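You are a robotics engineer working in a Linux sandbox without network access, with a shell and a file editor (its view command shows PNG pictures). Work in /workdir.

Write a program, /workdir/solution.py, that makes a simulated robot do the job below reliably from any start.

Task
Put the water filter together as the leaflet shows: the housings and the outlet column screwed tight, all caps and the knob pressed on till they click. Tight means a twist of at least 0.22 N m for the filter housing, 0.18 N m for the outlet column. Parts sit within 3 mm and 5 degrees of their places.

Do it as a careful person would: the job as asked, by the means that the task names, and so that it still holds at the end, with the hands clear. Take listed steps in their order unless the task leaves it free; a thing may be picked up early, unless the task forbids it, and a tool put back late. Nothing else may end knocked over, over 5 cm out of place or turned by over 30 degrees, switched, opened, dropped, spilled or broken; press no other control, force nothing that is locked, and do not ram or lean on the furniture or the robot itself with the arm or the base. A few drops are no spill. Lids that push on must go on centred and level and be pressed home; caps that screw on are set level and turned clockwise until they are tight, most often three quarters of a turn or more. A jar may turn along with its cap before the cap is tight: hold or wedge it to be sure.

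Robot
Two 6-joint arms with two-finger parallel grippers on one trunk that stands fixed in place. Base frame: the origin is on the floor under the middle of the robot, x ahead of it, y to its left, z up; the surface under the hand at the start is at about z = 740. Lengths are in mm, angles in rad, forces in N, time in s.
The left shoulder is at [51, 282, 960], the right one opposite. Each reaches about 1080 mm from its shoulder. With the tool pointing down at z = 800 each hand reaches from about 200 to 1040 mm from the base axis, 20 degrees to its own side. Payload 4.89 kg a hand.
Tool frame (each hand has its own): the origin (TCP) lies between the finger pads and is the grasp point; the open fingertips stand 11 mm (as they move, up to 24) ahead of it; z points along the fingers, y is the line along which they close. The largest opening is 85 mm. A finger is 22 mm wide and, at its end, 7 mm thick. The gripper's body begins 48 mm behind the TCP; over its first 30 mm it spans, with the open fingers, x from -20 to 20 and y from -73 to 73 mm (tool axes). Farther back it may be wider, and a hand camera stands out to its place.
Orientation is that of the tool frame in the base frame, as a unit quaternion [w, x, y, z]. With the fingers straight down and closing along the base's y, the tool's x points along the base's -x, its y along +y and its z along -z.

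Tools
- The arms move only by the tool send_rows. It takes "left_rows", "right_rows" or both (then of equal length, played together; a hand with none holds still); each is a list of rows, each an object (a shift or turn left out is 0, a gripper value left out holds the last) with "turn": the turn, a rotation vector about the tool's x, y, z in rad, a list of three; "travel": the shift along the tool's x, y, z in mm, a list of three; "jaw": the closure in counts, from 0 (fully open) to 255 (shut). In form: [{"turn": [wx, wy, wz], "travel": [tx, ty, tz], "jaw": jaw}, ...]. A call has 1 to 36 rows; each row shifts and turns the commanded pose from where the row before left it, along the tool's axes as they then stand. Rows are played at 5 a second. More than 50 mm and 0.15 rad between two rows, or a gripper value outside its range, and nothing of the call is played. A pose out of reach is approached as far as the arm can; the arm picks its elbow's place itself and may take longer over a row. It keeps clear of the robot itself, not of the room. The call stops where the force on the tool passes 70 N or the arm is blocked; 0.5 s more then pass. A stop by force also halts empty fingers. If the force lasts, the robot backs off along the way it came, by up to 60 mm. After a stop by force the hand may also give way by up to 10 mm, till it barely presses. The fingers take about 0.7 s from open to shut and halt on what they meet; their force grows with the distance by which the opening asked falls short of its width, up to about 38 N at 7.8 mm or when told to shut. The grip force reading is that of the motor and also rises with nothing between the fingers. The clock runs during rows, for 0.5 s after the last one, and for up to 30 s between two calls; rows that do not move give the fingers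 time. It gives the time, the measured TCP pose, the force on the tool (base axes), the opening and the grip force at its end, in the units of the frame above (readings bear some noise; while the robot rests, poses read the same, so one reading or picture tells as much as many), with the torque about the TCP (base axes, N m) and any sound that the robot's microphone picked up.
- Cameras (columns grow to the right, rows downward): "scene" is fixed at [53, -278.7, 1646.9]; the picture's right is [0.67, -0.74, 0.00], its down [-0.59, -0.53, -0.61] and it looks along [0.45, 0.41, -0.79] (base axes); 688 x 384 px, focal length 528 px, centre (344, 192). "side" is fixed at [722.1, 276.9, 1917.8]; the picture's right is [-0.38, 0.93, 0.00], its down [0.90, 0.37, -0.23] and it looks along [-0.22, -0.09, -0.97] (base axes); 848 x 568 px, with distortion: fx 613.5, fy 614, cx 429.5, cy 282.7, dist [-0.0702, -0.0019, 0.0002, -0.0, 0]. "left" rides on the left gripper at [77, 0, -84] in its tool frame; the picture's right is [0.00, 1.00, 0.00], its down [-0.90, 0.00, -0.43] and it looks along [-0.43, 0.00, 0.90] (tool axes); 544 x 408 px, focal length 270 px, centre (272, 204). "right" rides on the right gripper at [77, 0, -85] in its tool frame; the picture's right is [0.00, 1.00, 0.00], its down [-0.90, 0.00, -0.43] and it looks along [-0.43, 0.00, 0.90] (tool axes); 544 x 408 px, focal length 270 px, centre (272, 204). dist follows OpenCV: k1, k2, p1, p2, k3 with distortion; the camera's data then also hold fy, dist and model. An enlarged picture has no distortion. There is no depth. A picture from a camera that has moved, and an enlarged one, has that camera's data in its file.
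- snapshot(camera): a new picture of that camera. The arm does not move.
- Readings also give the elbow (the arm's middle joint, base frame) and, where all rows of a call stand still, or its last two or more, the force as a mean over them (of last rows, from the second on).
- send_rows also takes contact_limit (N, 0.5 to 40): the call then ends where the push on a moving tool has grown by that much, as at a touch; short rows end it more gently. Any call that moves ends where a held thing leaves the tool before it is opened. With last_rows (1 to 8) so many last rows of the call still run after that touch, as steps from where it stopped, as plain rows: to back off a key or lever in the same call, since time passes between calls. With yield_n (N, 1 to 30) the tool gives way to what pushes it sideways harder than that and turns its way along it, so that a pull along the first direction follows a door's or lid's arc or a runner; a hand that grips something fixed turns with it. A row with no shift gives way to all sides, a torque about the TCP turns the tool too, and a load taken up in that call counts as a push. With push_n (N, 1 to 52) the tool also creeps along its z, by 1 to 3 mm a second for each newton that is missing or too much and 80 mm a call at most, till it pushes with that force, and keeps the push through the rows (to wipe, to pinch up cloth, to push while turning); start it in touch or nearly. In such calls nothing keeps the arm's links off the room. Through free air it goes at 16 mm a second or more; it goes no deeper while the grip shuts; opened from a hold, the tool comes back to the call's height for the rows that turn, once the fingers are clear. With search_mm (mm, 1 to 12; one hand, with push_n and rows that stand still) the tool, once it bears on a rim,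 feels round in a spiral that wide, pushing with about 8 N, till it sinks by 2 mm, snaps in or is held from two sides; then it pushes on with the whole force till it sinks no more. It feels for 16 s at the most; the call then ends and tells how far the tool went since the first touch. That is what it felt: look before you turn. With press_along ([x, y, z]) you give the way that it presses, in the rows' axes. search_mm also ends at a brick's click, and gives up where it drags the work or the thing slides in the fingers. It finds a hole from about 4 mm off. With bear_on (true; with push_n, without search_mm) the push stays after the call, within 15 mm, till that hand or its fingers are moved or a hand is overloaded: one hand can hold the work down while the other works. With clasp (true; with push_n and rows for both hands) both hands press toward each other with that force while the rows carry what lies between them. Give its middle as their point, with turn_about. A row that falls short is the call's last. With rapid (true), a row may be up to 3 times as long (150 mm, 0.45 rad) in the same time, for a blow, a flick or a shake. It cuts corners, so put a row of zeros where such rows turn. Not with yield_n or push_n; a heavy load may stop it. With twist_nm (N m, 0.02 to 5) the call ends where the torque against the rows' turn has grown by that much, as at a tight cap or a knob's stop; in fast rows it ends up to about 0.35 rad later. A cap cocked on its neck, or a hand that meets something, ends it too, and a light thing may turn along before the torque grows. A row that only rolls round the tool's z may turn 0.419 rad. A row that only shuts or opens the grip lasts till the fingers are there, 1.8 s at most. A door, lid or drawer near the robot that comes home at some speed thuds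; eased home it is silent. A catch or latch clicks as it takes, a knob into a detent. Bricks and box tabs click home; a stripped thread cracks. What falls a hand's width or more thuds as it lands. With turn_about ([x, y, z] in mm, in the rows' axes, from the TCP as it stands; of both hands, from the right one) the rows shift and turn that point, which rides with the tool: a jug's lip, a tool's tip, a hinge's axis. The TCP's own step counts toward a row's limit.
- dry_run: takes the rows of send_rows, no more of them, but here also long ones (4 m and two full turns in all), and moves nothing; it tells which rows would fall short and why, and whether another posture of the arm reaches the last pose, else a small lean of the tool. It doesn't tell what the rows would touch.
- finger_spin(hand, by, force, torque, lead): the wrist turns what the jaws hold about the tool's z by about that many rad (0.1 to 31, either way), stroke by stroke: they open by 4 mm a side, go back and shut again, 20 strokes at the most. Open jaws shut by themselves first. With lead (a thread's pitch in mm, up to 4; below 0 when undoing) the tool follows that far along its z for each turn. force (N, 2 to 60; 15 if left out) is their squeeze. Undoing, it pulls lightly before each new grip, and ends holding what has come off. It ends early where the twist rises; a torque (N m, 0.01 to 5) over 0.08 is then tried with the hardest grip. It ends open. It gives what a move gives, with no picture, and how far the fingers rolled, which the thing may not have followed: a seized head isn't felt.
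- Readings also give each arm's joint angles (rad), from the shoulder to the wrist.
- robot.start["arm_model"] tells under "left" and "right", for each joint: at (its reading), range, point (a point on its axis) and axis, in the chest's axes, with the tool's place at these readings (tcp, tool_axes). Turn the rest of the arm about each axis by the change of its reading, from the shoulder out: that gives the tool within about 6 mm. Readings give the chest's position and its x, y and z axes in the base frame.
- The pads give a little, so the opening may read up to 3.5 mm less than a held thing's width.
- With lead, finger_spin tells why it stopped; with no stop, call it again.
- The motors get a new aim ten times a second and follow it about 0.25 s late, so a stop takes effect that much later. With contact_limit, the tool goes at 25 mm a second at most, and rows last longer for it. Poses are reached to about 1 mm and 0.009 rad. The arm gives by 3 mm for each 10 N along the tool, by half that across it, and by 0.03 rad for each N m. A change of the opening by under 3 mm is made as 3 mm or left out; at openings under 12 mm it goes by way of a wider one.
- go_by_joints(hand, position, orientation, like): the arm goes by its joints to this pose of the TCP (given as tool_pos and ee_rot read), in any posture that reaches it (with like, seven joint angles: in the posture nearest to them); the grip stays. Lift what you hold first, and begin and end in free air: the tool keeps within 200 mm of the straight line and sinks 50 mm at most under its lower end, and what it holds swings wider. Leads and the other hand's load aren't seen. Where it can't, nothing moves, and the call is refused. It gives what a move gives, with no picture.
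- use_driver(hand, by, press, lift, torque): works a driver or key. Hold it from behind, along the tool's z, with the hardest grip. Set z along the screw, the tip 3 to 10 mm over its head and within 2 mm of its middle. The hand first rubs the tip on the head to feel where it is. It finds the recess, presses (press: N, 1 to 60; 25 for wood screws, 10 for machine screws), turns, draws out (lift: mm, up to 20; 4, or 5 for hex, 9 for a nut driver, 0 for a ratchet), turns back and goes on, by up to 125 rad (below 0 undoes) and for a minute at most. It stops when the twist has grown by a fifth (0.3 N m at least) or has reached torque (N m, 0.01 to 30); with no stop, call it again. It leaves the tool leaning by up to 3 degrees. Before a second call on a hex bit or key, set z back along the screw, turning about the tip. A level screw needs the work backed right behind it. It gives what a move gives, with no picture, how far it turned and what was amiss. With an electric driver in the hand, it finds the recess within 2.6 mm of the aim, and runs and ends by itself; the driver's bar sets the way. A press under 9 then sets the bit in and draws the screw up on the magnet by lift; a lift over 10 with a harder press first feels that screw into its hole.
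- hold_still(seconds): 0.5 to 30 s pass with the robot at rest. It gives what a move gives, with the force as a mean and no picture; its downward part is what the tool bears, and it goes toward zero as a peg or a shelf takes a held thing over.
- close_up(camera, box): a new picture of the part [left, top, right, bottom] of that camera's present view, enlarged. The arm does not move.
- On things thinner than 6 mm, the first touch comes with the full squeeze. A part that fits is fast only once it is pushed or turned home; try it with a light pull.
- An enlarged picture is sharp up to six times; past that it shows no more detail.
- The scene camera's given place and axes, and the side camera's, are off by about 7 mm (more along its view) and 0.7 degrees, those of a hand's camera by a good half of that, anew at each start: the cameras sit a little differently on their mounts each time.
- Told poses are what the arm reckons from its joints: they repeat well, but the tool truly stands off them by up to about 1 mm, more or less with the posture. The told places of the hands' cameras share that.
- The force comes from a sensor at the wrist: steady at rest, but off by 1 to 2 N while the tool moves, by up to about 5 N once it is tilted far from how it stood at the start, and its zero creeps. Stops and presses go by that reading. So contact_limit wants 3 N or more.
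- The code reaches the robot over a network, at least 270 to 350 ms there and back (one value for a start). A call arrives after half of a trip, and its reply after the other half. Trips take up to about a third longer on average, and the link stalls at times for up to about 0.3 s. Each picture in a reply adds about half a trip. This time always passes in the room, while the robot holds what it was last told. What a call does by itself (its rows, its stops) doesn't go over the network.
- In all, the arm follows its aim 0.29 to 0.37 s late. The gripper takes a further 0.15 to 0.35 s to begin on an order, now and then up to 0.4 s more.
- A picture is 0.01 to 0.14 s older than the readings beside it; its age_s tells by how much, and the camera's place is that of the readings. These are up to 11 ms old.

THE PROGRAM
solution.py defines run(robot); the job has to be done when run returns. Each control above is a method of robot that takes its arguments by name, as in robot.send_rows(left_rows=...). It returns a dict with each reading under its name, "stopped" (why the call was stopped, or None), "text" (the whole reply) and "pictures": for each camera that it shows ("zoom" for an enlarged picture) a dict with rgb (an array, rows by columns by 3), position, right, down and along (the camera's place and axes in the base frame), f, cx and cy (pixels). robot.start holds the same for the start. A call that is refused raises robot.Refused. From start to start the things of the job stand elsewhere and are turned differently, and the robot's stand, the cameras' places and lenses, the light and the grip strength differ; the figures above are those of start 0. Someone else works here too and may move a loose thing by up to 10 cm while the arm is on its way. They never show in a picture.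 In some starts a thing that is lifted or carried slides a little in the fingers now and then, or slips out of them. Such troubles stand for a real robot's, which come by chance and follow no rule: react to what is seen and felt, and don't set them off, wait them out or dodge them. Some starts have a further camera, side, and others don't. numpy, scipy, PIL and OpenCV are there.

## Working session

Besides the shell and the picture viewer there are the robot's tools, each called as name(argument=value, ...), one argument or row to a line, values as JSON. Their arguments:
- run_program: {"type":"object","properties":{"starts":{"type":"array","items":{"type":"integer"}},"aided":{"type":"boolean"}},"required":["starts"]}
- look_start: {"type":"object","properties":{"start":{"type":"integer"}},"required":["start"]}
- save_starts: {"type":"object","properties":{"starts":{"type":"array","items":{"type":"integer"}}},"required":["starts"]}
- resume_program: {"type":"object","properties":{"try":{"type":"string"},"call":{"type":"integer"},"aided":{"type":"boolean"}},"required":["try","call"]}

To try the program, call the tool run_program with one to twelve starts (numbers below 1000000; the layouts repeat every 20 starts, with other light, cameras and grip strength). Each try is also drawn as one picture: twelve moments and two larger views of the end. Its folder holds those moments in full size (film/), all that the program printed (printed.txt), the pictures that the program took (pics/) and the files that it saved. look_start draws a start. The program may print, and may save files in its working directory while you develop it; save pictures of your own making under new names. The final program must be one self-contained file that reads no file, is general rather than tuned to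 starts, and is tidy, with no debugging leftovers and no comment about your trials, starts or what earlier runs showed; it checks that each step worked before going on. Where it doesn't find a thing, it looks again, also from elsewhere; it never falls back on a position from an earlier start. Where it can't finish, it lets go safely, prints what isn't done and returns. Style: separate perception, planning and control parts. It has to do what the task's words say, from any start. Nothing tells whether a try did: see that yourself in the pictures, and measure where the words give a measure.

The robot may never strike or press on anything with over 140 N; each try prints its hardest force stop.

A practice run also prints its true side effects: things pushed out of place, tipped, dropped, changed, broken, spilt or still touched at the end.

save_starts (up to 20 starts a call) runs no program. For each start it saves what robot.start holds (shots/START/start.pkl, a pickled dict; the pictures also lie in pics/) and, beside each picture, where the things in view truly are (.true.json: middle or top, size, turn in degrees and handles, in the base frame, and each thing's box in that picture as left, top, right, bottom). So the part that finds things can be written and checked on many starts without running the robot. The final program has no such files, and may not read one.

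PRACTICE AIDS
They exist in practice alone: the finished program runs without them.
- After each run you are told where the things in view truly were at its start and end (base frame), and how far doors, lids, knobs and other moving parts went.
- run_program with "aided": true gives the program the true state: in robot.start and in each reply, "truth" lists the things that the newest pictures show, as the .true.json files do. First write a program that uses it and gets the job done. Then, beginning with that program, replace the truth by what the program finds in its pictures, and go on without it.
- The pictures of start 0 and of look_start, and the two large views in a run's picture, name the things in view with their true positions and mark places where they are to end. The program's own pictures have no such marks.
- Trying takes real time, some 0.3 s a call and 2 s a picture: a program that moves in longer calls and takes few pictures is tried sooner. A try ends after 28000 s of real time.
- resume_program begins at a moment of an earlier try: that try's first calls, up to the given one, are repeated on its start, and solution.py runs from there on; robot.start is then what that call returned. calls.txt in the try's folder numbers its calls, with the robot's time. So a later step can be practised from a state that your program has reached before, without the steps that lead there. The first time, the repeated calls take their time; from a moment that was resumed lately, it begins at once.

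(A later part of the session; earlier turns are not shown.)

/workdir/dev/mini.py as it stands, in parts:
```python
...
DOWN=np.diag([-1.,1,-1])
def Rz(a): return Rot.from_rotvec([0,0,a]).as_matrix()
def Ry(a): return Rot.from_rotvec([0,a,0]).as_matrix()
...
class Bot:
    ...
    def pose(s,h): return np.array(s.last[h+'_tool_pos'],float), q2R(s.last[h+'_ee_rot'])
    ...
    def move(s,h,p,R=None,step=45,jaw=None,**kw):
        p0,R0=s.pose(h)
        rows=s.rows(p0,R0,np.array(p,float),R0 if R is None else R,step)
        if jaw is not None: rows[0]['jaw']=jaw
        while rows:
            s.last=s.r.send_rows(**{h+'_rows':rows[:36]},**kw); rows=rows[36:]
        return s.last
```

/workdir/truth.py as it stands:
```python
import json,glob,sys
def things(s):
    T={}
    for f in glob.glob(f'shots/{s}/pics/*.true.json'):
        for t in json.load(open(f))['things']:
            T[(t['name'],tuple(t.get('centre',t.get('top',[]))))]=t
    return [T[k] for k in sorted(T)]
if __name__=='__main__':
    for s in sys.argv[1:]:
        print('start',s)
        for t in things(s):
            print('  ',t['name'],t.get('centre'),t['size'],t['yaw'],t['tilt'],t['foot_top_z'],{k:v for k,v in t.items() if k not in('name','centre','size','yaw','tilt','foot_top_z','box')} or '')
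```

View /workdir/pics/m.png

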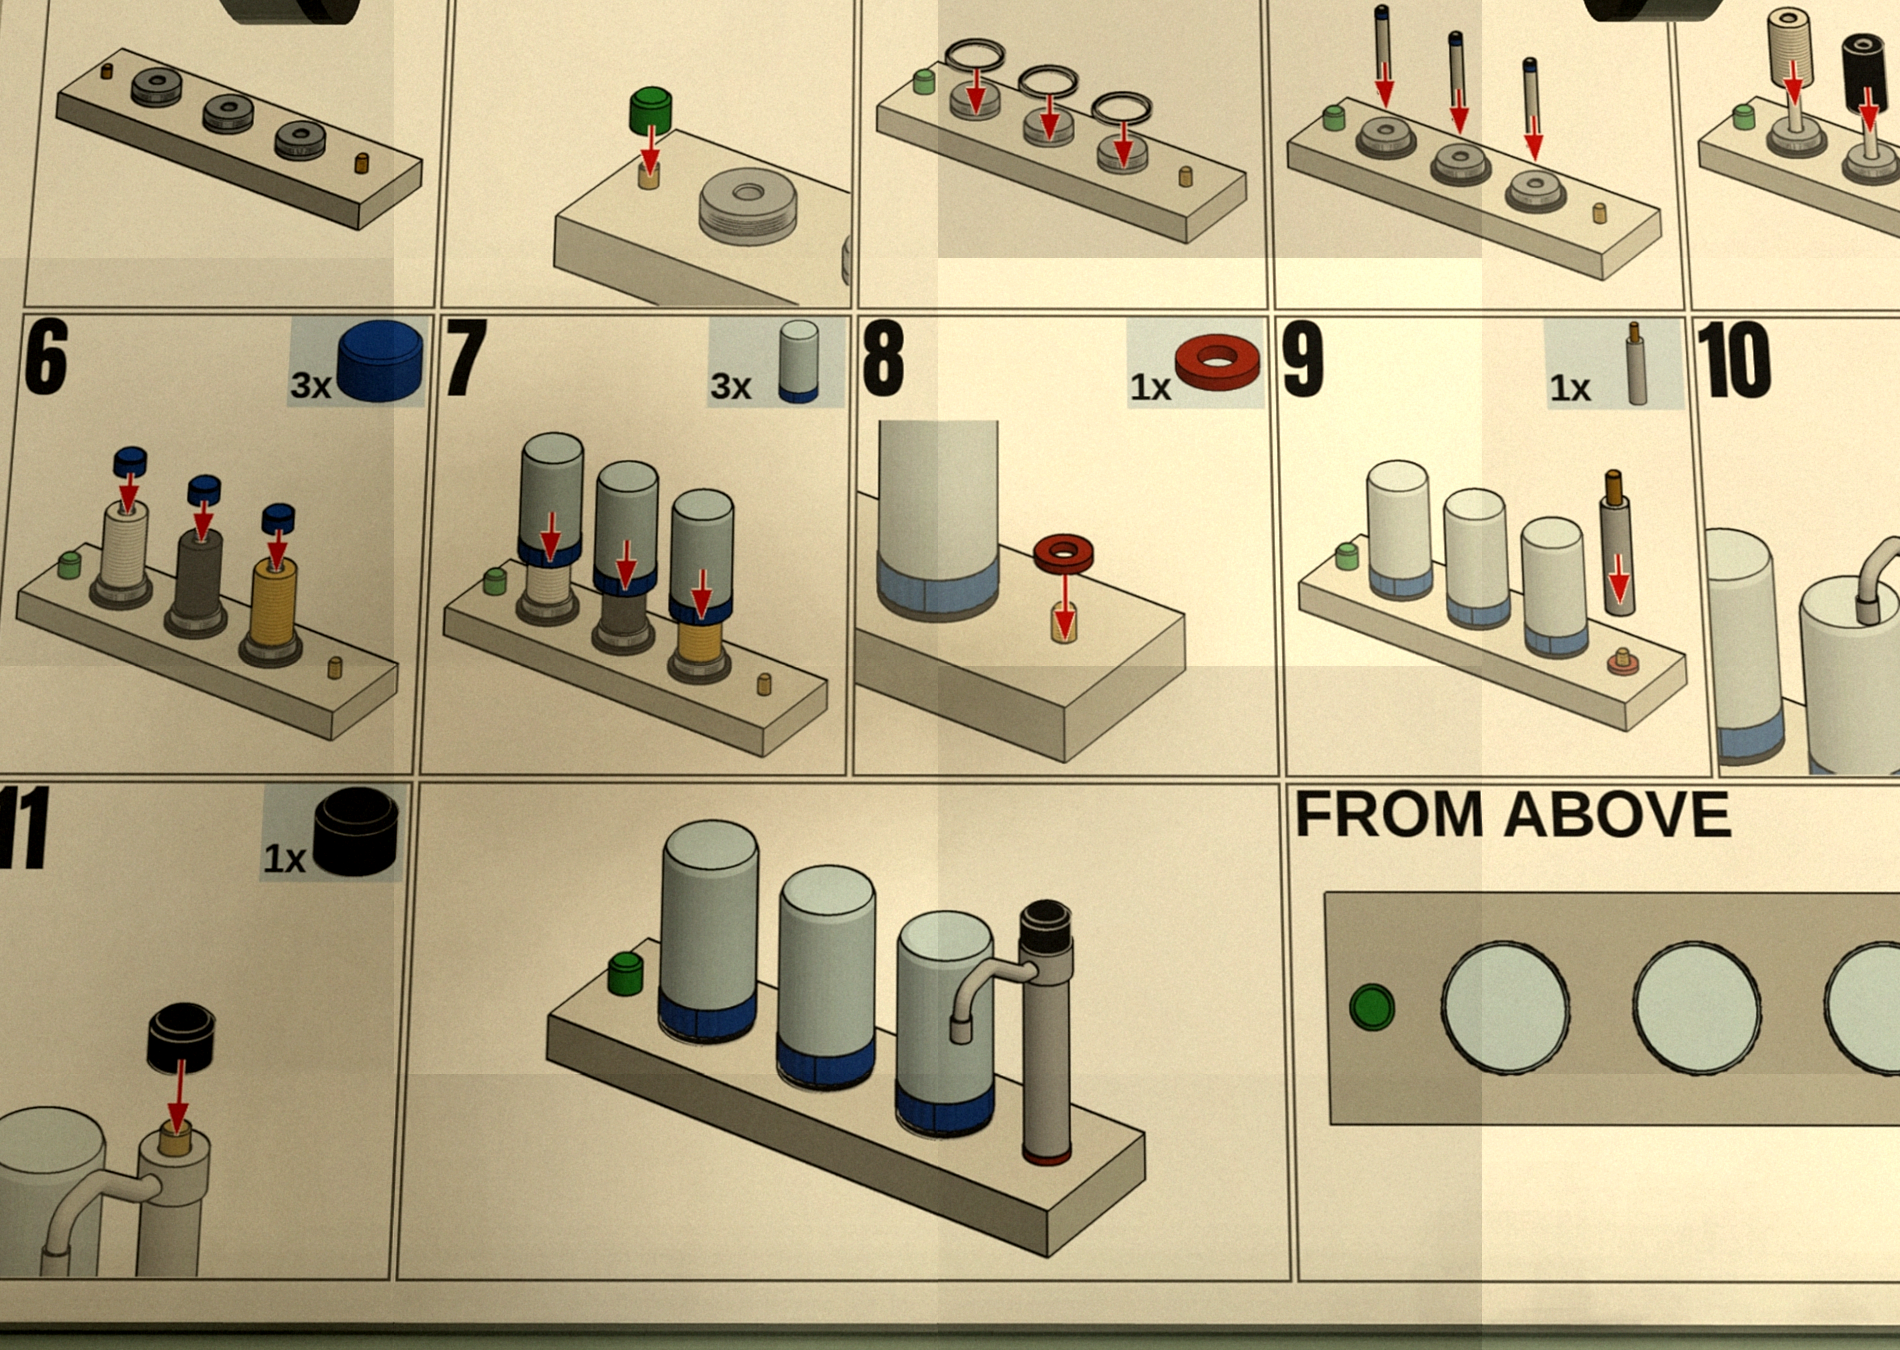

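```bash
cd /workdir && python3 - <<'E'
from PIL import Image, ImageOps, ImageDraw
o=Image.open('pics/leaflet.png')
o.crop((1400,0,2176,1500)).resize((388,750)).save('pics/m.png')
W,H=482,269
o=Image.new('RGB',(W*4,H*5))
for s in range(20):
    im=Image.open(f'shots/{s}/pics/000_scene.png').resize((W,H),Image.LANCZOS)
    ImageDraw.Draw(im).text((3,3),str(s),fill=(255,255,0))
    o.paste(im,((s%4)*W,(s//4)*H))
o.save('pics/m2.png')
E
```

```text
(no output)
```

View /workdir/pics/m.png

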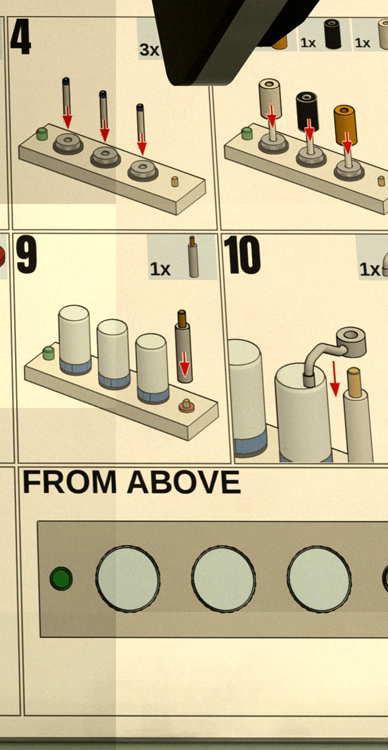

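View /workdir/pics/m2.png

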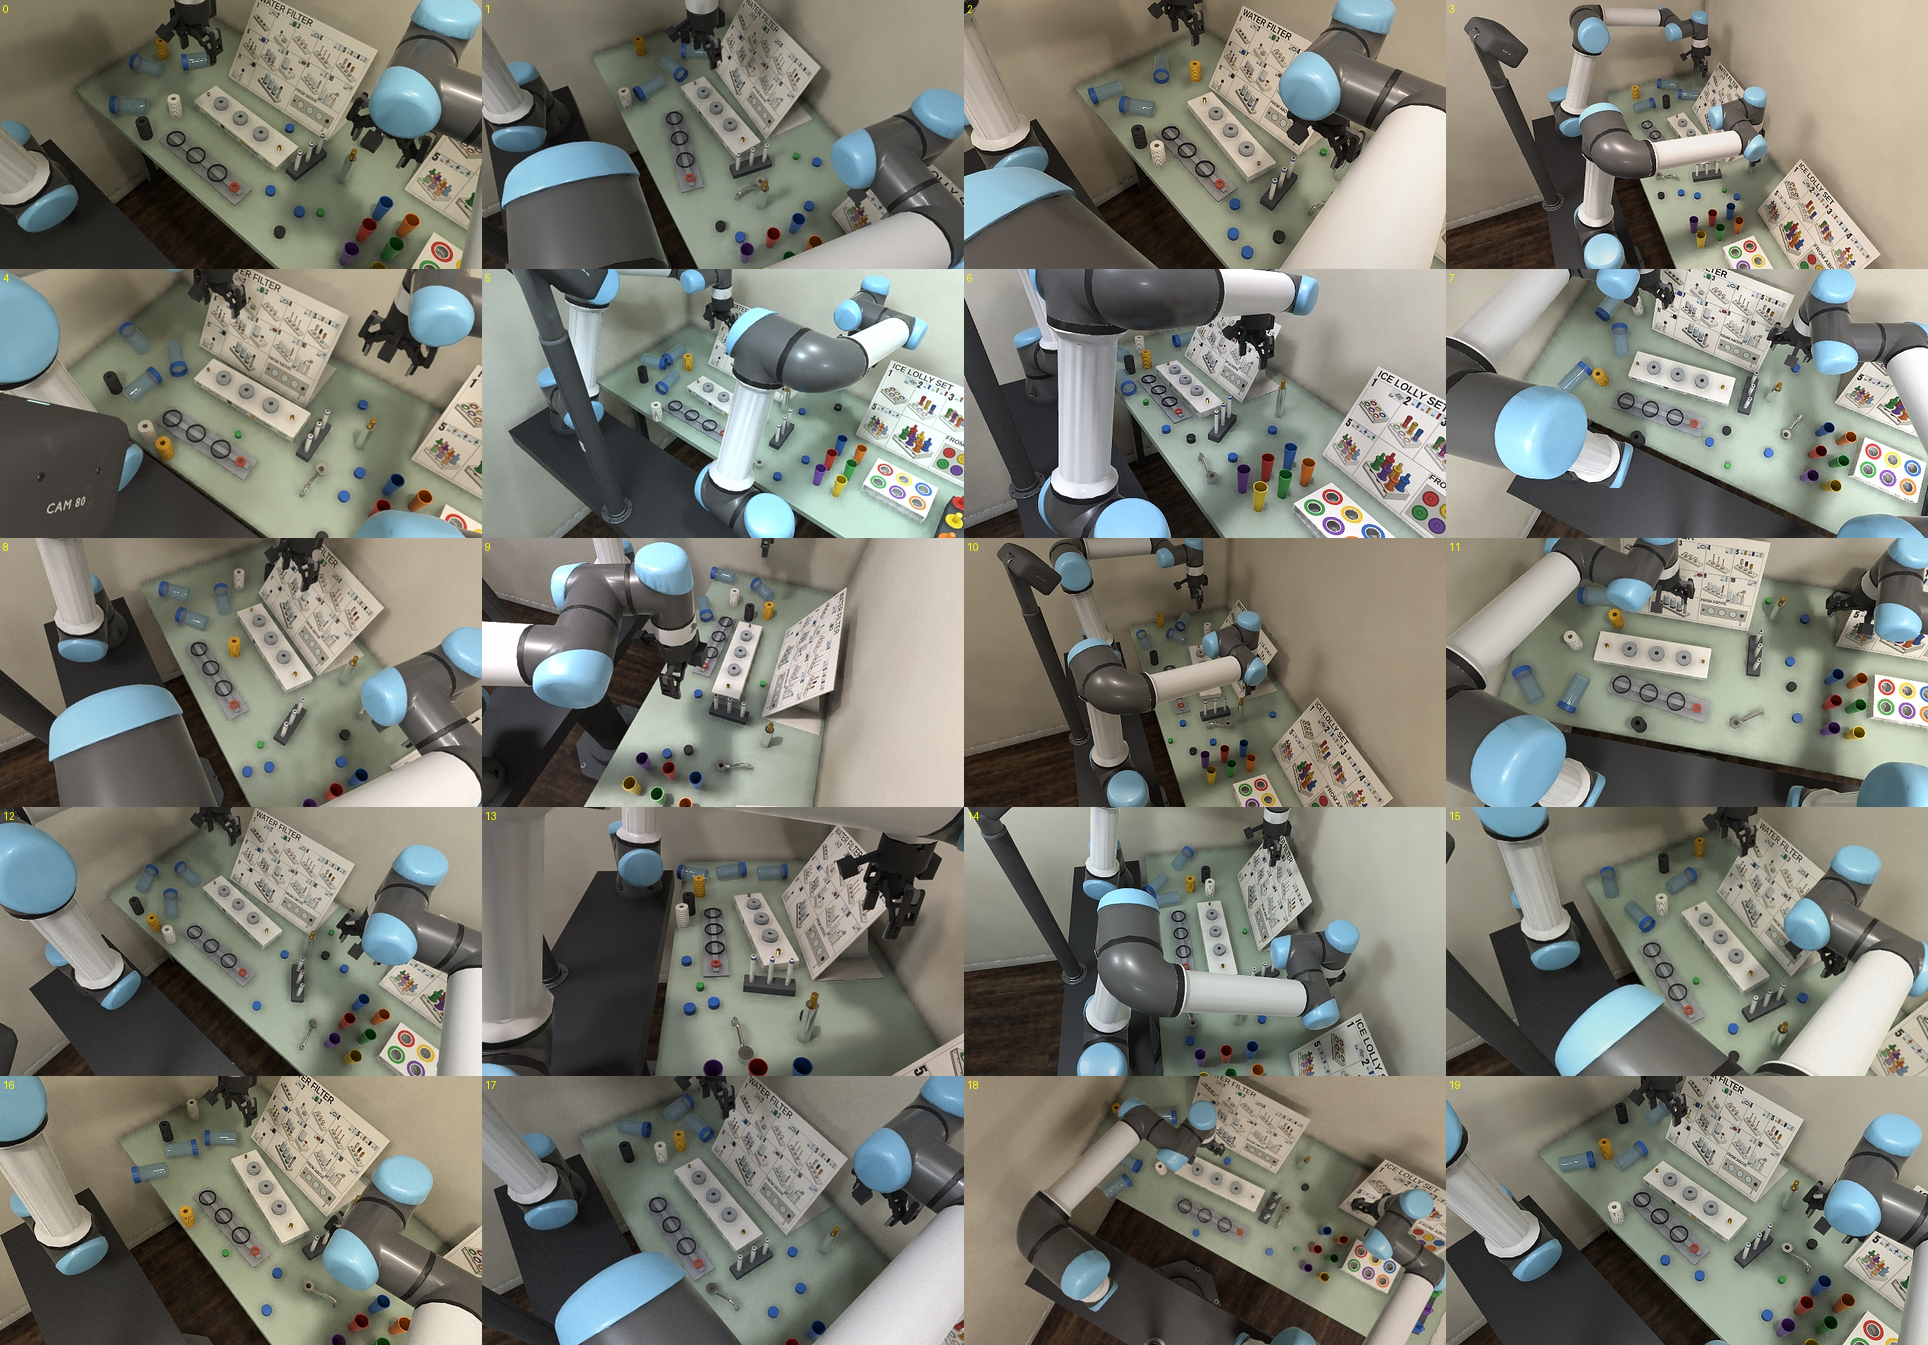

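```bash
cd /workdir && python3 - <<'E'
import sys,pickle,numpy as np,collections
sys.path.insert(0,'/workdir')
from truth import things
D=collections.defaultdict(list)
for s in range(20):
    d=pickle.load(open(f'shots/{s}/start.pkl','rb'))
    print(s,d['left_tool_pos'],d['right_tool_pos'],np.round(d['left_ee_rot'],2),d['pictures']['left']['f'],d['pictures']['right']['f'],d['pictures']['left']['rgb'].shape,list(d['pictures'].keys()),'dist' in d['pictures']['left'], d['chest position'])
    for t in things(s): D[t['name']].append(t['centre']+t['size'])
for k,v in D.items():
    v=np.array(v); print(k,v.min(0),v.max(0))
E
```

```text
0 [497.7, 257.9, 1075.5] [522.8, -200.1, 1095.5] [0. 0. 1. 0.] 270.5 270.5 (408, 544, 3) ['scene', 'right', 'left', 'side'] False [-0.0, 0.1, 960.0]
1 [531.3, 178.8, 1061.6] [648.1, -342.1, 1018.5] [ 0. -0.  1.  0.] 270.5 270.5 (408, 544, 3) ['scene', 'right', 'left', 'side'] False [0.1, -0.1, 960.1]
2 [581.7, 311.0, 1045.0] [530.4, -181.9, 1056.5] [0. 0. 1. 0.] 270.5 270.5 (408, 544, 3) ['scene', 'right', 'left', 'side'] False [0.0, 0.0, 959.9]
3 [713.1, 345.6, 1009.0] [640.1, -257.0, 1039.9] [0. 0. 1. 0.] 270.5 270.5 (408, 544, 3) ['scene', 'right', 'left', 'side'] False [0.2, 0.1, 960.1]
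4 [530.0, 319.1, 1024.3] [549.9, -107.6, 1092.1] [0. 0. 1. 0.] 270.5 270.5 (408, 544, 3) ['scene', 'right', 'left', 'side'] False [-0.1, 0.1, 960.0]
5 [642.2, 179.3, 988.9] [670.3, -340.5, 1040.9] [ 0. -0.  1. -0.] 270.5 270.5 (408, 544, 3) ['scene', 'right', 'left', 'side'] False [0.1, 0.1, 959.9]
6 [522.8, 512.7, 1052.5] [555.3, -77.5, 1018.6] [0. 0. 1. 0.] 270.5 270.5 (408, 544, 3) ['scene', 'right', 'left', 'side'] False [-0.1, 0.0, 960.1]
7 [537.7, 370.4, 1016.0] [558.6, -45.6, 994.5] [0. 0. 1. 0.] 270.5 270.5 (408, 544, 3) ['scene', 'right', 'left', 'side'] False [-0.1, 0.0, 959.7]
8 [582.3, 125.8, 1064.9] [561.6, -313.5, 1014.2] [0. 0. 1. 0.] 270.5 270.5 (408, 544, 3) ['scene', 'right', 'left', 'side'] False [0.0, 0.2, 960.0]
9 [602.5, 527.6, 1062.4] [555.5, -74.2, 1082.8] [-0.  0.  1.  0.] 270.5 270.5 (408, 544, 3) ['scene', 'right', 'left', 'side'] False [0.0, -0.0, 959.8]
10 [523.6, 355.4, 1088.2] [534.9, -169.8, 1058.3] [-0. -0.  1. -0.] 270.5 270.5 (408, 544, 3) ['scene', 'right', 'left', 'side'] False [-0.0, -0.1, 960.0]
11 [537.6, 159.2, 992.9] [568.3, -313.2, 998.6] [ 0. -0.  1.  0.] 270.5 270.5 (408, 544, 3) ['scene', 'right', 'left', 'side'] False [-0.1, -0.0, 959.8]
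12 [585.3, 351.7, 1086.6] [535.5, -167.6, 1076.9] [ 0. -0.  1.  0.] 270.5 270.5 (408, 544, 3) ['scene', 'right', 'left', 'side'] False [-0.0, 0.0, 960.0]
13 [623.9, 475.8, 1041.5] [606.0, -102.2, 1030.6] [-0.  0.  1. -0.] 270.5 270.5 (408, 544, 3) ['scene', 'right', 'left', 'side'] False [0.1, -0.0, 960.2]
14 [632.9, 209.4, 1062.0] [652.2, -281.6, 964.5] [0. 0. 1. 0.] 270.5 270.5 (408, 544, 3) ['scene', 'right', 'left', 'side'] False [0.0, 0.1, 960.0]
15 [584.8, 248.9, 1078.8] [546.1, -127.0, 1030.3] [0. 0. 1. 0.] 270.5 270.5 (408, 544, 3) ['scene', 'right', 'left', 'side'] False [0.0, -0.0, 960.1]
16 [612.0, 348.1, 1004.4] [541.5, -142.8, 1008.2] [0. 0. 1. 0.] 270.5 270.5 (408, 544, 3) ['scene', 'right', 'left', 'side'] False [0.1, 0.1, 960.0]
17 [508.1, 236.9, 1086.8] [631.7, -192.6, 1088.7] [0. 0. 1. 0.] 270.5 270.5 (408, 544, 3) ['scene', 'right', 'left', 'side'] False [-0.0, 0.0, 960.0]
18 [625.2, 184.6, 1036.3] [684.5, -393.3, 1036.8] [0. 0. 1. 0.] 270.5 270.5 (408, 544, 3) ['scene', 'right', 'left', 'side'] False [0.1, -0.1, 960.1]
19 [536.0, 307.9, 1052.6] [571.5, -186.4, 1025.7] [0. 0. 1. 0.] 270.5 270.5 (408, 544, 3) ['scene', 'right', 'left', 'side'] False [-0.1, -0.0, 960.0]
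carbon cartridge [194. 190. 776.  40.  40.  72.] [712. 653. 776.  40.  40.  72.]
filter base [436.  57. 764. 360. 100.  49.] [622. 281. 764. 360. 100.  49.]
filter housing [227. 323. 768.  58.  58. 114.] [632. 712. 769.  58.  58. 114.]
filter spout [ 286. -235.  760.   32.  110.   40.] [836. -21. 760.  32. 110.  40.]
housing seal [295.  -7. 758.  57.  57.   5.] [489. 432. 758.  57.  57.   5.]
outlet washer [303. -74. 758.  28.  27.   5.] [486. 190. 758.  28.  27.   5.]
resin cartridge [210. 180. 776.  40.  40.  72.] [708. 693. 776.  40.  40.  72.]
retainer cap [ 252. -336.  748.   29.   28.   16.] [764. 320. 748.  29.  28.  16.]
riser pipe [ 402. -214.  798.   12.   12.  100.] [688.  36. 798.  12.  12. 100.]
sediment cartridge [214. 109. 776.  40.  40.  72.] [641. 668. 776.  40.  40.  72.]
```

```bash
cd /workdir && cat >> dev/mini.py <<'E'
def ray(c,u,v):
    d=np.array(c['along'])+np.array(c['right'])*(u-c['cx'])/c['f']+np.array(c['down'])*(v-c['cy'])/c['f']
    return d/np.linalg.norm(d)
def onz(c,u,v,z):
    d=ray(c,u,v);p=np.array(c['position']);return p+d*(z-p[2])/d[2]
def proj(c,P):
    d=np.array(P)-np.array(c['position']);z=d@np.array(c['along'])
    return np.array([c['cx']+c['f']*(d@np.array(c['right']))/z,c['cy']+c['f']*(d@np.array(c['down']))/z])
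E
python3 - <<'E'
import sys,pickle
sys.path.insert(0,'/workdir/dev')
from mini import *
d=pickle.load(open('/workdir/shots/0/start.pkl','rb'))
c=d['pictures']['right']
for n,u,v,z in[('green',310,126,756),('knob',348,36,760),('blue',339,100,756),('col',312,197,740),('coltop',327,246,880),('spout',319,273,756),('blue2',406,98,756)]: print(n,onz(c,u,v,z).round())
c=d['pictures']['left']
print(onz(c,425,265,769),onz(c,340,209,780),onz(c,143,206,780))
E
```

```text
green [ 517. -141.  756.]
knob [399. -98. 760.]
blue [ 479. -101.  756.]
col [ 643. -128.  740.]
coltop [ 652. -126.  880.]
spout [ 801. -105.  756.]
blue2 [476.  -3. 756.]
[728.60064319 532.90362957 769.        ] [610.80351207 365.10743569 780.        ] [605.79272889  56.91322593 780.        ]
```

```bash
cd /workdir && cat >> dev/mini.py <<'E'
CAMP=np.array([77.,0,-84.5]); CAMA=np.array([-0.432,0,0.902])
def look(b,h,tgt,dist,tilt,yaw,size,name):
    R=Rz(yaw)@Ry(-tilt)@DOWN
    p=np.array(tgt,float)-R@(CAMP+CAMA*dist)
    p0,R0=b.pose(h)
    b.move(h,[p0[0],p0[1],max(p0[2],960)])
    b.move(h,[p[0],p[1],max(p[2],960)],R)
    b.move(h,p,R)
    w=min(272,270*size/dist/2); 
    r=b.r.close_up(camera=h,box=[272-w,204-w*.75,272+w,204+w*.75])
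    pickle.dump(r['pictures']['zoom'],open(name+'.pkl','wb'))
    print(name,p.round(),b.last['stopped'])
E
cat dev/mini.py > solution.py; cat >> solution.py <<'E'
def run(robot):
    b=Bot(robot)
    look(b,'right',[517,-141,748],260,0.55,0,85,'a_green')
    look(b,'right',[399,-98,750],260,0.4,0.7,85,'b_knob')
    look(b,'right',[484,-5,748],260,0.55,0.5,85,'c_blue')
    look(b,'right',[648,-128,820],300,0.75,0.3,260,'d_col')
    look(b,'right',[830,-125,760],330,0.3,-0.5,170,'e_spout')
    look(b,'right',[625,-25,798],330,0.6,1.0,200,'f_risers')
    b.move('right',[500,-300,1080],DOWN)
    look(b,'left',[601,201,764],400,0.6,0,400,'g_base')
    look(b,'left',[607,330,775],280,0.65,0,160,'h_in')
    look(b,'left',[595,80,775],280,0.65,0,160,'i_out')
    look(b,'left',[421,105,755],260,0.45,-0.6,160,'j_seal')
    look(b,'left',[500,402,776],280,0.55,0,140,'k_cart')
    look(b,'left',[563,621,769],300,0.3,0.9,200,'l_house')
E
```

```text
(no output)
```

run_program(
  starts=[0],
)

```text
start 0: the program ran to its end; ended at 68 s after 49 calls; force stops 0; side effects: none; picture: runs/004_start0/film.png
truly, at the start (base frame, mm): filter base middle [601.0, 201.0, 764.0], turned -93.0 degrees; housing seal middle [423.0, 315.0, 758.0], turned -91.0 degrees; riser pipe middle [580.0, -19.0, 798.0], turned -97.0 degrees; sediment cartridge middle [500.0, 402.0, 776.0], turned -151.0 degrees; housing seal middle [422.0, 227.0, 758.0], turned -91.0 degrees; riser pipe middle [625.0, -25.0, 798.0], turned -97.0 degrees; carbon cartridge middle [377.0, 402.0, 776.0], turned -26.0 degrees; housing seal middle [421.0, 139.0, 758.0], turned -91.0 degrees; riser pipe middle [669.0, -30.0, 798.0], turned -97.0 degrees; resin cartridge middle [655.0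, 647.0, 776.0], turned 54.0 degrees; outlet washer middle [421.0, 72.0, 758.0], turned -91.0 degrees; filter spout middle [836.0, -128.0, 760.0], turned 60.0 degrees; retainer cap middle [695.0, 91.0, 748.0], turned -136.0 degrees; filter housing middle [408.0, 516.0, 769.0], turned -53.0 degrees; retainer cap middle [484.0, -5.0, 748.0], turned 131.0 degrees; filter housing middle [563.0, 621.0, 769.0], turned -74.0 degrees
truly, at the end (base frame, mm): filter base middle [601.0, 201.0, 764.0], turned -93.0 degrees; housing seal middle [423.0, 315.0, 758.0], turned -91.0 degrees; riser pipe middle [580.0, -19.0, 798.0], turned -97.0 degrees; sediment cartridge middle [500.0, 402.0, 776.0], turned -151.0 degrees; housing seal middle [422.0, 227.0, 758.0], turned -91.0 degrees; riser pipe middle [625.0, -25.0, 798.0], turned -97.0 degrees; carbon cartridge middle [377.0, 402.0, 776.0], turned -26.0 degrees; housing seal middle [421.0, 139.0, 758.0], turned -91.0 degrees; riser pipe middle [669.0, -30.0, 798.0], turned -97.0 degrees; resin cartridge middle [655.0, 647.0, 776.0], turned 54.0 degrees; outlet washer middle [421.0, 72.0, 758.0], turned -91.0 degrees; filter spout middle [836.0, -128.0, 760.0], turned 60.0 degrees; retainer cap middle [695.0, 91.0, 748.0], turned -136.0 degrees; filter housing middle [408.0, 516.0, 769.0], turned -53.0 degrees; retainer cap middle [484.0, -5.0, 748.0], turned 131.0 degrees; filter housing middle [563.0, 621.0, 769.0], turned -74.0 degrees
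a_green [ 408. -141.  857.] None
b_knob [ 329. -157.  874.] None
c_blue [389. -57. 857.] None
d_col [ 490. -177.  920.] None
e_spout [720. -65. 944.] None
f_risers [ 531. -172.  937.] None
g_base [366. 201. 938.] None
h_in [470. 330. 882.] None
i_out [458.  80. 882.] None
j_seal [341. 160. 875.] None
k_cart [375. 402. 896.] None
l_house [498. 539. 931.] None
```

```bash
cd /workdir && cat > dev/montage.py <<'E'
import sys,math
from PIL import Image, ImageDraw
def montage(fs,cols=4,w=None,out='/workdir/pics/m.png',rot=False,labels=None):
    ims=[(Image.open(f) if isinstance(f,str) else Image.fromarray(f)).convert('RGB') for f in fs]
    w=w or ims[0].width; h=int(ims[0].height*w/ims[0].width)
    o=Image.new('RGB',(w*cols,h*math.ceil(len(ims)/cols)))
    for k,im in enumerate(ims):
        im=im.resize((w,int(im.height*w/im.width)),Image.LANCZOS)
        if rot: im=im.rotate(180)
        lab=labels[k] if labels else (fs[k].split('/')[-1][:-4] if isinstance(fs[k],str) else str(k))
        ImageDraw.Draw(im).text((3,3),lab,fill=(255,255,0))
        o.paste(im,((k%cols)*w,(k//cols)*h))
    o.save(out)
if __name__=='__main__':
    a=sys.argv[1:]
    montage(a[3:],int(a[0]),int(a[1]),rot=a[2]=='r')
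E
ls runs/004_start0; python3 dev/montage.py 4 500 r runs/004_start0/pics/*zoom.png
```

```text
a_green.pkl
b_knob.pkl
c_blue.pkl
calls.txt
d_col.pkl
e_spout.pkl
f_risers.pkl
film
film.png
g_base.pkl
h_in.pkl
i_out.pkl
j_seal.pkl
k_cart.pkl
l_house.pkl
pics
printed.txt
solution.py
```

View /workdir/pics/m.png

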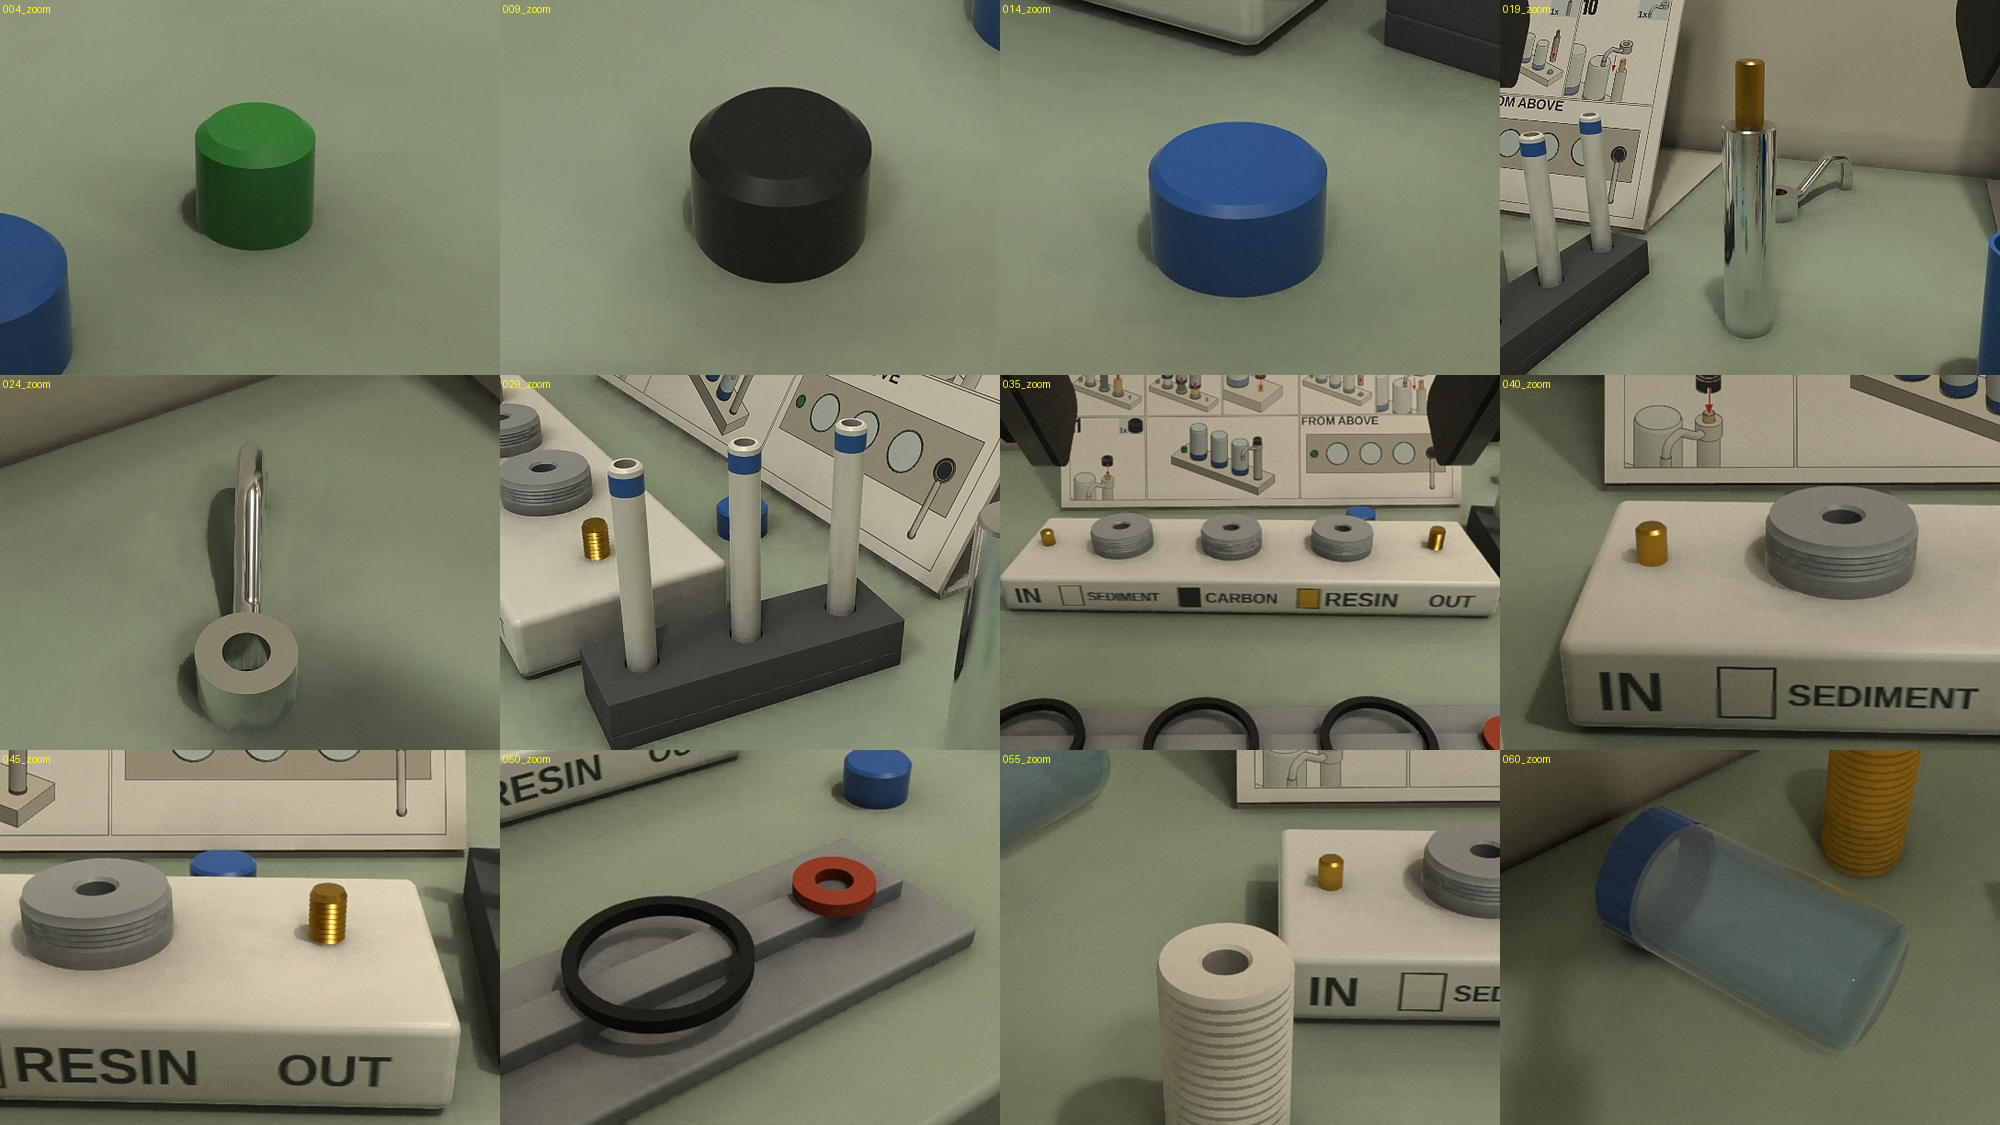

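```bash
cd /workdir
cat dev/mini.py > solution.py; cat >> solution.py <<'E'
def run(robot):
    b=Bot(robot); h='left'
    def show(t,r): 
        b.last=r
        print(t,r['clock'],r[h+'_tool_pos'],r[h+'_ee_rot'],r[h+'_ft_force'],r[h+'_opening'],r[h+'_grasp_force'],r['stopped'])
    for i in range(3): show('zero',robot.send_rows(left_rows=[{}]))
    show('move',b.move(h,[510,280,900],DOWN))
    for i in range(3): show('zero',robot.send_rows(left_rows=[{}]))
    show('hold',robot.hold_still(seconds=1))
    for i in range(4): show('+.3',robot.send_rows(left_rows=[{'travel':[0,0.3,0]}]))
    for i in range(4): show('-.3',robot.send_rows(left_rows=[{'travel':[0,-0.3,0]}]))
    for i in range(2):
        show('out',robot.send_rows(left_rows=[{'travel':[30,30,0]}]*2))
        show('back',robot.send_rows(left_rows=[{'travel':[-30,-30,0]}]*2))
    for j in (0,40,80,120,160,200,220,255):
        b.move(h,[505,280,775],Rz(math.pi/2)@DOWN)
        show('jaw%d'%j,robot.send_rows(left_rows=[{'jaw':j}]))
        r=robot.send_rows(left_rows=[{'travel':[0,0,1]}]*30,contact_limit=4)
        show(' touch',r)
        if j==0: print(r['text'])
        show(' hold',robot.hold_still(seconds=0.5))
    b.move(h,[505,280,900],DOWN)
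    print(robot.dry_run(left_rows=[{'travel':[-900,0,0]}]))
    print(robot.dry_run(left_rows=[{'travel':[-100,0,0]}]))
E
```

```text
(no output)
```

run_program(
  starts=[0],
)

```text
start 0: the program ran to its end; ended at 93 s after 55 calls; force stops 0; side effects: none; picture: runs/005_start0/film.png
truly, at the start (base frame, mm): filter base middle [601.0, 201.0, 764.0], turned -93.0 degrees; housing seal middle [423.0, 315.0, 758.0], turned -91.0 degrees; riser pipe middle [580.0, -19.0, 798.0], turned -97.0 degrees; sediment cartridge middle [500.0, 402.0, 776.0], turned -151.0 degrees; housing seal middle [422.0, 227.0, 758.0], turned -91.0 degrees; riser pipe middle [625.0, -25.0, 798.0], turned -97.0 degrees; carbon cartridge middle [377.0, 402.0, 776.0], turned -26.0 degrees; housing seal middle [421.0, 139.0, 758.0], turned -91.0 degrees; riser pipe middle [669.0, -30.0, 798.0], turned -97.0 degrees; resin cartridge middle [655.0, 647.0, 776.0], turned 54.0 degrees; outlet washer middle [421.0, 72.0, 758.0], turned -91.0 degrees; filter spout middle [836.0, -128.0, 760.0], turned 60.0 degrees; retainer cap middle [695.0, 91.0, 748.0], turned -136.0 degrees; filter housing middle [408.0, 516.0, 769.0], turned -53.0 degrees; retainer cap middle [484.0, -5.0, 748.0], turned 131.0 degrees; filter housing middle [563.0, 621.0, 769.0], turned -74.0 degrees
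truly, at the end (base frame, mm): filter base middle [601.0, 201.0, 764.0], turned -93.0 degrees; housing seal middle [423.0, 315.0, 758.0], turned -91.0 degrees; riser pipe middle [580.0, -19.0, 798.0], turned -97.0 degrees; sediment cartridge middle [500.0, 402.0, 776.0], turned -151.0 degrees; housing seal middle [422.0, 227.0, 758.0], turned -91.0 degrees; riser pipe middle [625.0, -25.0, 798.0], turned -97.0 degrees; carbon cartridge middle [377.0, 402.0, 776.0], turned -26.0 degrees; housing seal middle [421.0, 139.0, 758.0], turned -91.0 degrees; riser pipe middle [669.0, -30.0, 798.0], turned -97.0 degrees; resin cartridge middle [655.0, 647.0, 776.0], turned 54.0 degrees; outlet washer middle [421.0, 72.0, 758.0], turned -91.0 degrees; filter spout middle [836.0, -128.0, 760.0], turned 60.0 degrees; retainer cap middle [695.0, 91.0, 748.0], turned -136.0 degrees; filter housing middle [408.0, 516.0, 769.0], turned -53.0 degrees; retainer cap middle [484.0, -5.0, 748.0], turned 131.0 degrees; filter housing middle [563.0, 621.0, 769.0], turned -74.0 degrees
n row 17 (left hand): the force on the tool changed by as much as was asked; the commanded pose now lies on the row's line, as far along as the tool got
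 hold 57.1 [505.4, 280.0, 761.7] [-0.001, 0.707, -0.707, 0.003] [0.0, -0.3, 1.1] 45.2 0.0 None
jaw160 60.0 [504.1, 280.1, 775.4] [-0.002, -0.707, 0.707, 0.001] [0.3, -0.3, 0.0] 32.0 0.1 None
 touch 63.8 [504.4, 280.1, 763.2] [-0.001, -0.707, 0.707, 0.001] [-0.4, -0.2, 0.6] 32.0 0.1 stopped in row 14 (left hand): the force on the tool changed by as much as was asked; the commanded pose now lies on the row's line, as far along as the tool got
 hold 65.1 [504.4, 280.1, 763.2] [-0.002, -0.707, 0.707, 0.001] [-0.1, -0.2, 0.4] 32.0 0.1 None
jaw200 68.2 [505.0, 280.5, 775.6] [-0.001, -0.707, 0.707, -0.001] [-0.1, -0.1, -0.2] 17.9 0.1 None
 touch 71.8 [505.2, 280.4, 764.2] [-0.001, -0.707, 0.707, -0.001] [-0.3, 0.1, 0.8] 17.9 0.1 stopped in row 13 (left hand): the force on the tool changed by as much as was asked; the commanded pose now lies on the row's line, as far along as the tool got
 hold 73.1 [505.2, 280.4, 764.2] [-0.001, -0.707, 0.707, -0.001] [-0.2, 0.2, 0.1] 17.9 0.1 None
jaw220 76.0 [504.5, 279.8, 774.9] [-0.004, 0.707, -0.707, 0.0] [-0.1, -0.2, -0.3] 11.3 0.1 None
 touch 79.5 [504.7, 279.7, 764.3] [-0.004, 0.707, -0.707, 0.0] [-0.2, -0.2, 0.5] 11.3 0.1 stopped in row 13 (left hand): the force on the tool changed by as much as was asked; the commanded pose now lies on the row's line, as far along as the tool got
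 hold 80.9 [504.7, 279.7, 764.3] [-0.004, 0.707, -0.707, 0.0] [-0.1, -0.2, 0.2] 11.3 0.1 None
jaw255 83.5 [504.9, 280.3, 775.2] [-0.001, -0.707, 0.707, 0.0] [0.2, 0.1, -0.4] 0.0 28.4 None
 touch 87.1 [505.5, 280.1, 763.9] [-0.001, -0.707, 0.707, 0.0] [0.1, 0.0, 0.7] 0.0 28.6 stopped in row 13 (left hand): the force on the tool changed by as much as was asked; the commanded pose now lies on the row's line, as far along as the tool got
 hold 88.4 [505.5, 280.2, 763.9] [-0.001, -0.707, 0.707, 0.0] [0.2, -0.1, 0.3] 0.0 29.0 None
{'stopped': None, 'text': 'left hand would fall short: row 1 (row 1: joint 3 at its end (1 is at the shoulder); short by 449.0 mm and 0.0 rad; no clear posture reaches the last pose from here)', 'left hand would fall short': 'row 1 (row 1: joint 3 at its end (1 is at the shoulder); short by 449.0 mm and 0.0 rad; no clear posture reaches the last pose from here)', 'pictures': {}}
{'stopped': None, 'text': 'every row is in reach', 'every row is in reach': '', 'pictures': {}}
```

```bash
cd /workdir && cut -c1-150 runs/005_start0/printed.txt | head -56
```

```text
zero 1.0 [497.7, 257.9, 1075.5] [0.0, 0.0, 1.0, 0.0] [-0.2, -0.1, 0.1] 85.0 0.1 None
zero 2.2 [497.7, 257.9, 1075.5] [0.0, 0.0, 1.0, 0.0] [0.2, 0.1, 0.2] 85.0 0.1 None
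zero 3.4 [497.7, 257.9, 1075.5] [0.0, 0.0, 1.0, 0.0] [0.1, 0.4, -0.1] 85.0 0.0 None
move 5.2 [509.6, 280.1, 899.8] [-0.001, 0.0, 1.0, -0.001] [-0.2, -0.2, 0.4] 85.0 0.0 None
zero 6.5 [509.8, 280.2, 900.0] [0.0, 0.0, 1.0, 0.0] [-0.2, 0.2, 1.0] 85.0 0.0 None
zero 7.6 [509.8, 280.2, 900.0] [0.0, 0.0, 1.0, 0.0] [0.0, 0.0, 0.3] 85.0 0.0 None
zero 8.9 [509.8, 280.2, 900.0] [0.0, 0.0, 1.0, 0.0] [-0.2, 0.0, 0.4] 85.0 0.3 None
hold 10.8 [509.8, 280.2, 900.0] [0.0, 0.0, 1.0, 0.0] [-0.3, -0.1, 0.7] 85.0 0.0 None
+.3 12.1 [509.8, 280.2, 900.0] [0.0, 0.0, 1.0, 0.0] [-0.1, -0.4, 0.7] 85.0 0.0 None
+.3 13.2 [509.8, 280.2, 900.0] [0.0, 0.0, 1.0, 0.0] [-0.4, -0.1, 0.6] 85.0 0.2 None
+.3 14.4 [509.8, 280.2, 900.0] [0.0, 0.0, 1.0, 0.0] [0.4, -0.1, 0.5] 85.0 0.0 None
+.3 15.6 [509.8, 281.3, 900.0] [0.0, 0.0, 1.0, 0.0] [0.0, -0.1, 0.4] 85.0 0.1 None
-.3 16.8 [509.8, 281.2, 899.9] [0.0, 0.0, 1.0, 0.0] [-0.2, 0.1, 0.1] 85.0 0.1 None
-.3 18.0 [510.3, 280.6, 899.8] [0.0, 0.0, 1.0, 0.0] [-0.1, 0.1, 0.0] 85.0 0.0 None
-.3 19.2 [509.7, 279.9, 899.8] [0.0, 0.0, 1.0, 0.0] [0.2, -0.2, 0.3] 85.0 0.2 None
-.3 20.4 [509.7, 279.9, 899.8] [0.0, 0.0, 1.0, 0.0] [-0.1, 0.0, 0.3] 85.0 0.1 None
out 21.8 [449.7, 339.6, 899.1] [0.002, 0.0, 1.0, -0.002] [0.0, 0.1, 0.0] 85.0 0.1 None
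back 23.2 [509.8, 279.7, 899.3] [-0.002, 0.0, 1.0, 0.002] [-0.5, 0.5, -0.3] 85.0 0.1 None
out 24.7 [449.4, 339.8, 899.9] [0.002, 0.0, 1.0, -0.002] [0.5, -0.3, -0.5] 85.0 0.0 None
back 26.2 [510.1, 279.6, 899.9] [-0.001, 0.0, 1.0, 0.001] [-0.1, 0.1, -0.3] 85.0 0.1 None
jaw0 30.8 [505.4, 279.8, 776.3] [0.001, -0.706, 0.708, -0.005] [-0.7, -2.3, 3.9] 85.4 1.0 None
 touch 32.6 [505.5, 279.7, 776.2] [0.002, -0.707, 0.707, -0.005] [-0.8, -1.0, 3.3] 85.4 1.0 stopped in row 4 (left hand): the force on the tool change
clock: 32.6
left_tool_pos: [505.5, 279.7, 776.2]
left_ee_rot: [0.002, -0.707, 0.707, -0.005]
left_ft_force: [-0.8, -1.0, 3.3]
left_wrist_torque: [0.04, -0.17, -0.04]
left_opening: 85.4
left_grasp_force: 1.0
left_joint angles: [0.012, 0.361, 0.0, 2.262, 2.634, 1.566, 1.581]
left_elbow: [210.0, 411.0, 1357.9]
right_tool_pos: [522.8, -200.0, 1095.4]
right_ee_rot: [0.0, -0.001, 1.0, 0.001]
right_ft_force: [0.5, -0.1, 0.0]
right_wrist_torque: [0.01, 0.09, -0.01]
right_opening: 85.0
right_grasp_force: 0.0
right_joint angles: [0.178, 0.014, 0.0, 1.679, 1.691, 1.569, 0.176]
right_elbow: [64.0, -411.9, 1384.9]
left joints allow a turn about the tool's z of: [4.538, -1.396]
chest position: [-0.0, 0.1, 960.0]
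chest axes: [[1.0, 0.0, 0.0], [0.0, 1.0, 0.0], [0.0, 0.0, 1.0]]
stopped in row 4 (left hand): the force on the tool changed by as much as was asked; the commanded pose now lies on the row's line, as far along as th
 hold 34.1 [505.4, 279.7, 776.3] [0.001, -0.707, 0.707, -0.005] [-0.8, -0.6, 3.1] 85.4 0.8 None
jaw40 37.0 [507.7, 279.9, 780.5] [0.005, -0.707, 0.708, -0.007] [3.1, -2.0, 13.4] 74.1 6.5 None
 touch 38.6 [506.6, 280.2, 780.7] [-0.005, 0.707, -0.707, 0.007] [0.2, -0.2, 2.1] 72.9 1.4 stopped in row 4 (left hand): the force on the tool changed
 hold 40.0 [504.6, 280.1, 779.5] [0.001, -0.707, 0.707, 0.003] [-0.1, 0.0, 0.0] 72.5 0.0 None
jaw80 42.8 [504.9, 280.3, 775.0] [0.003, 0.707, -0.707, -0.003] [0.0, 0.5, -0.2] 58.1 0.0 None
 touch 47.4 [505.1, 280.2, 759.5] [0.002, 0.707, -0.707, -0.003] [0.0, 0.1, 0.9] 58.1 0.1 stopped in row 18 (left hand): the force on the tool changed
 hold 48.8 [505.1, 280.2, 759.5] [0.002, 0.707, -0.707, -0.003] [-0.5, 0.2, 0.7] 58.1 0.0 None
jaw120 51.6 [504.8, 280.4, 775.1] [-0.001, 0.707, -0.707, 0.003] [0.4, 0.3, -0.2] 45.2 0.0 None
 touch 55.8 [505.3, 280.0, 761.7] [-0.001, 0.707, -0.707, 0.002] [-0.5, 0.0, 1.2] 45.2 0.3 stopped in row 17 (left hand): the force on the tool change
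 hold 57.1 [505.4, 280.0, 761.7] [-0.001, 0.707, -0.707, 0.003] [0.0, -0.3, 1.1] 45.2 0.0 None
jaw160 60.0 [504.1, 280.1, 775.4] [-0.002, -0.707, 0.707, 0.001] [0.3, -0.3, 0.0] 32.0 0.1 None
 touch 63.8 [504.4, 280.1, 763.2] [-0.001, -0.707, 0.707, 0.001] [-0.4, -0.2, 0.6] 32.0 0.1 stopped in row 14 (left hand): the force on the tool chang
 hold 65.1 [504.4, 280.1, 763.2] [-0.002, -0.707, 0.707, 0.001] [-0.1, -0.2, 0.4] 32.0 0.1 None
```

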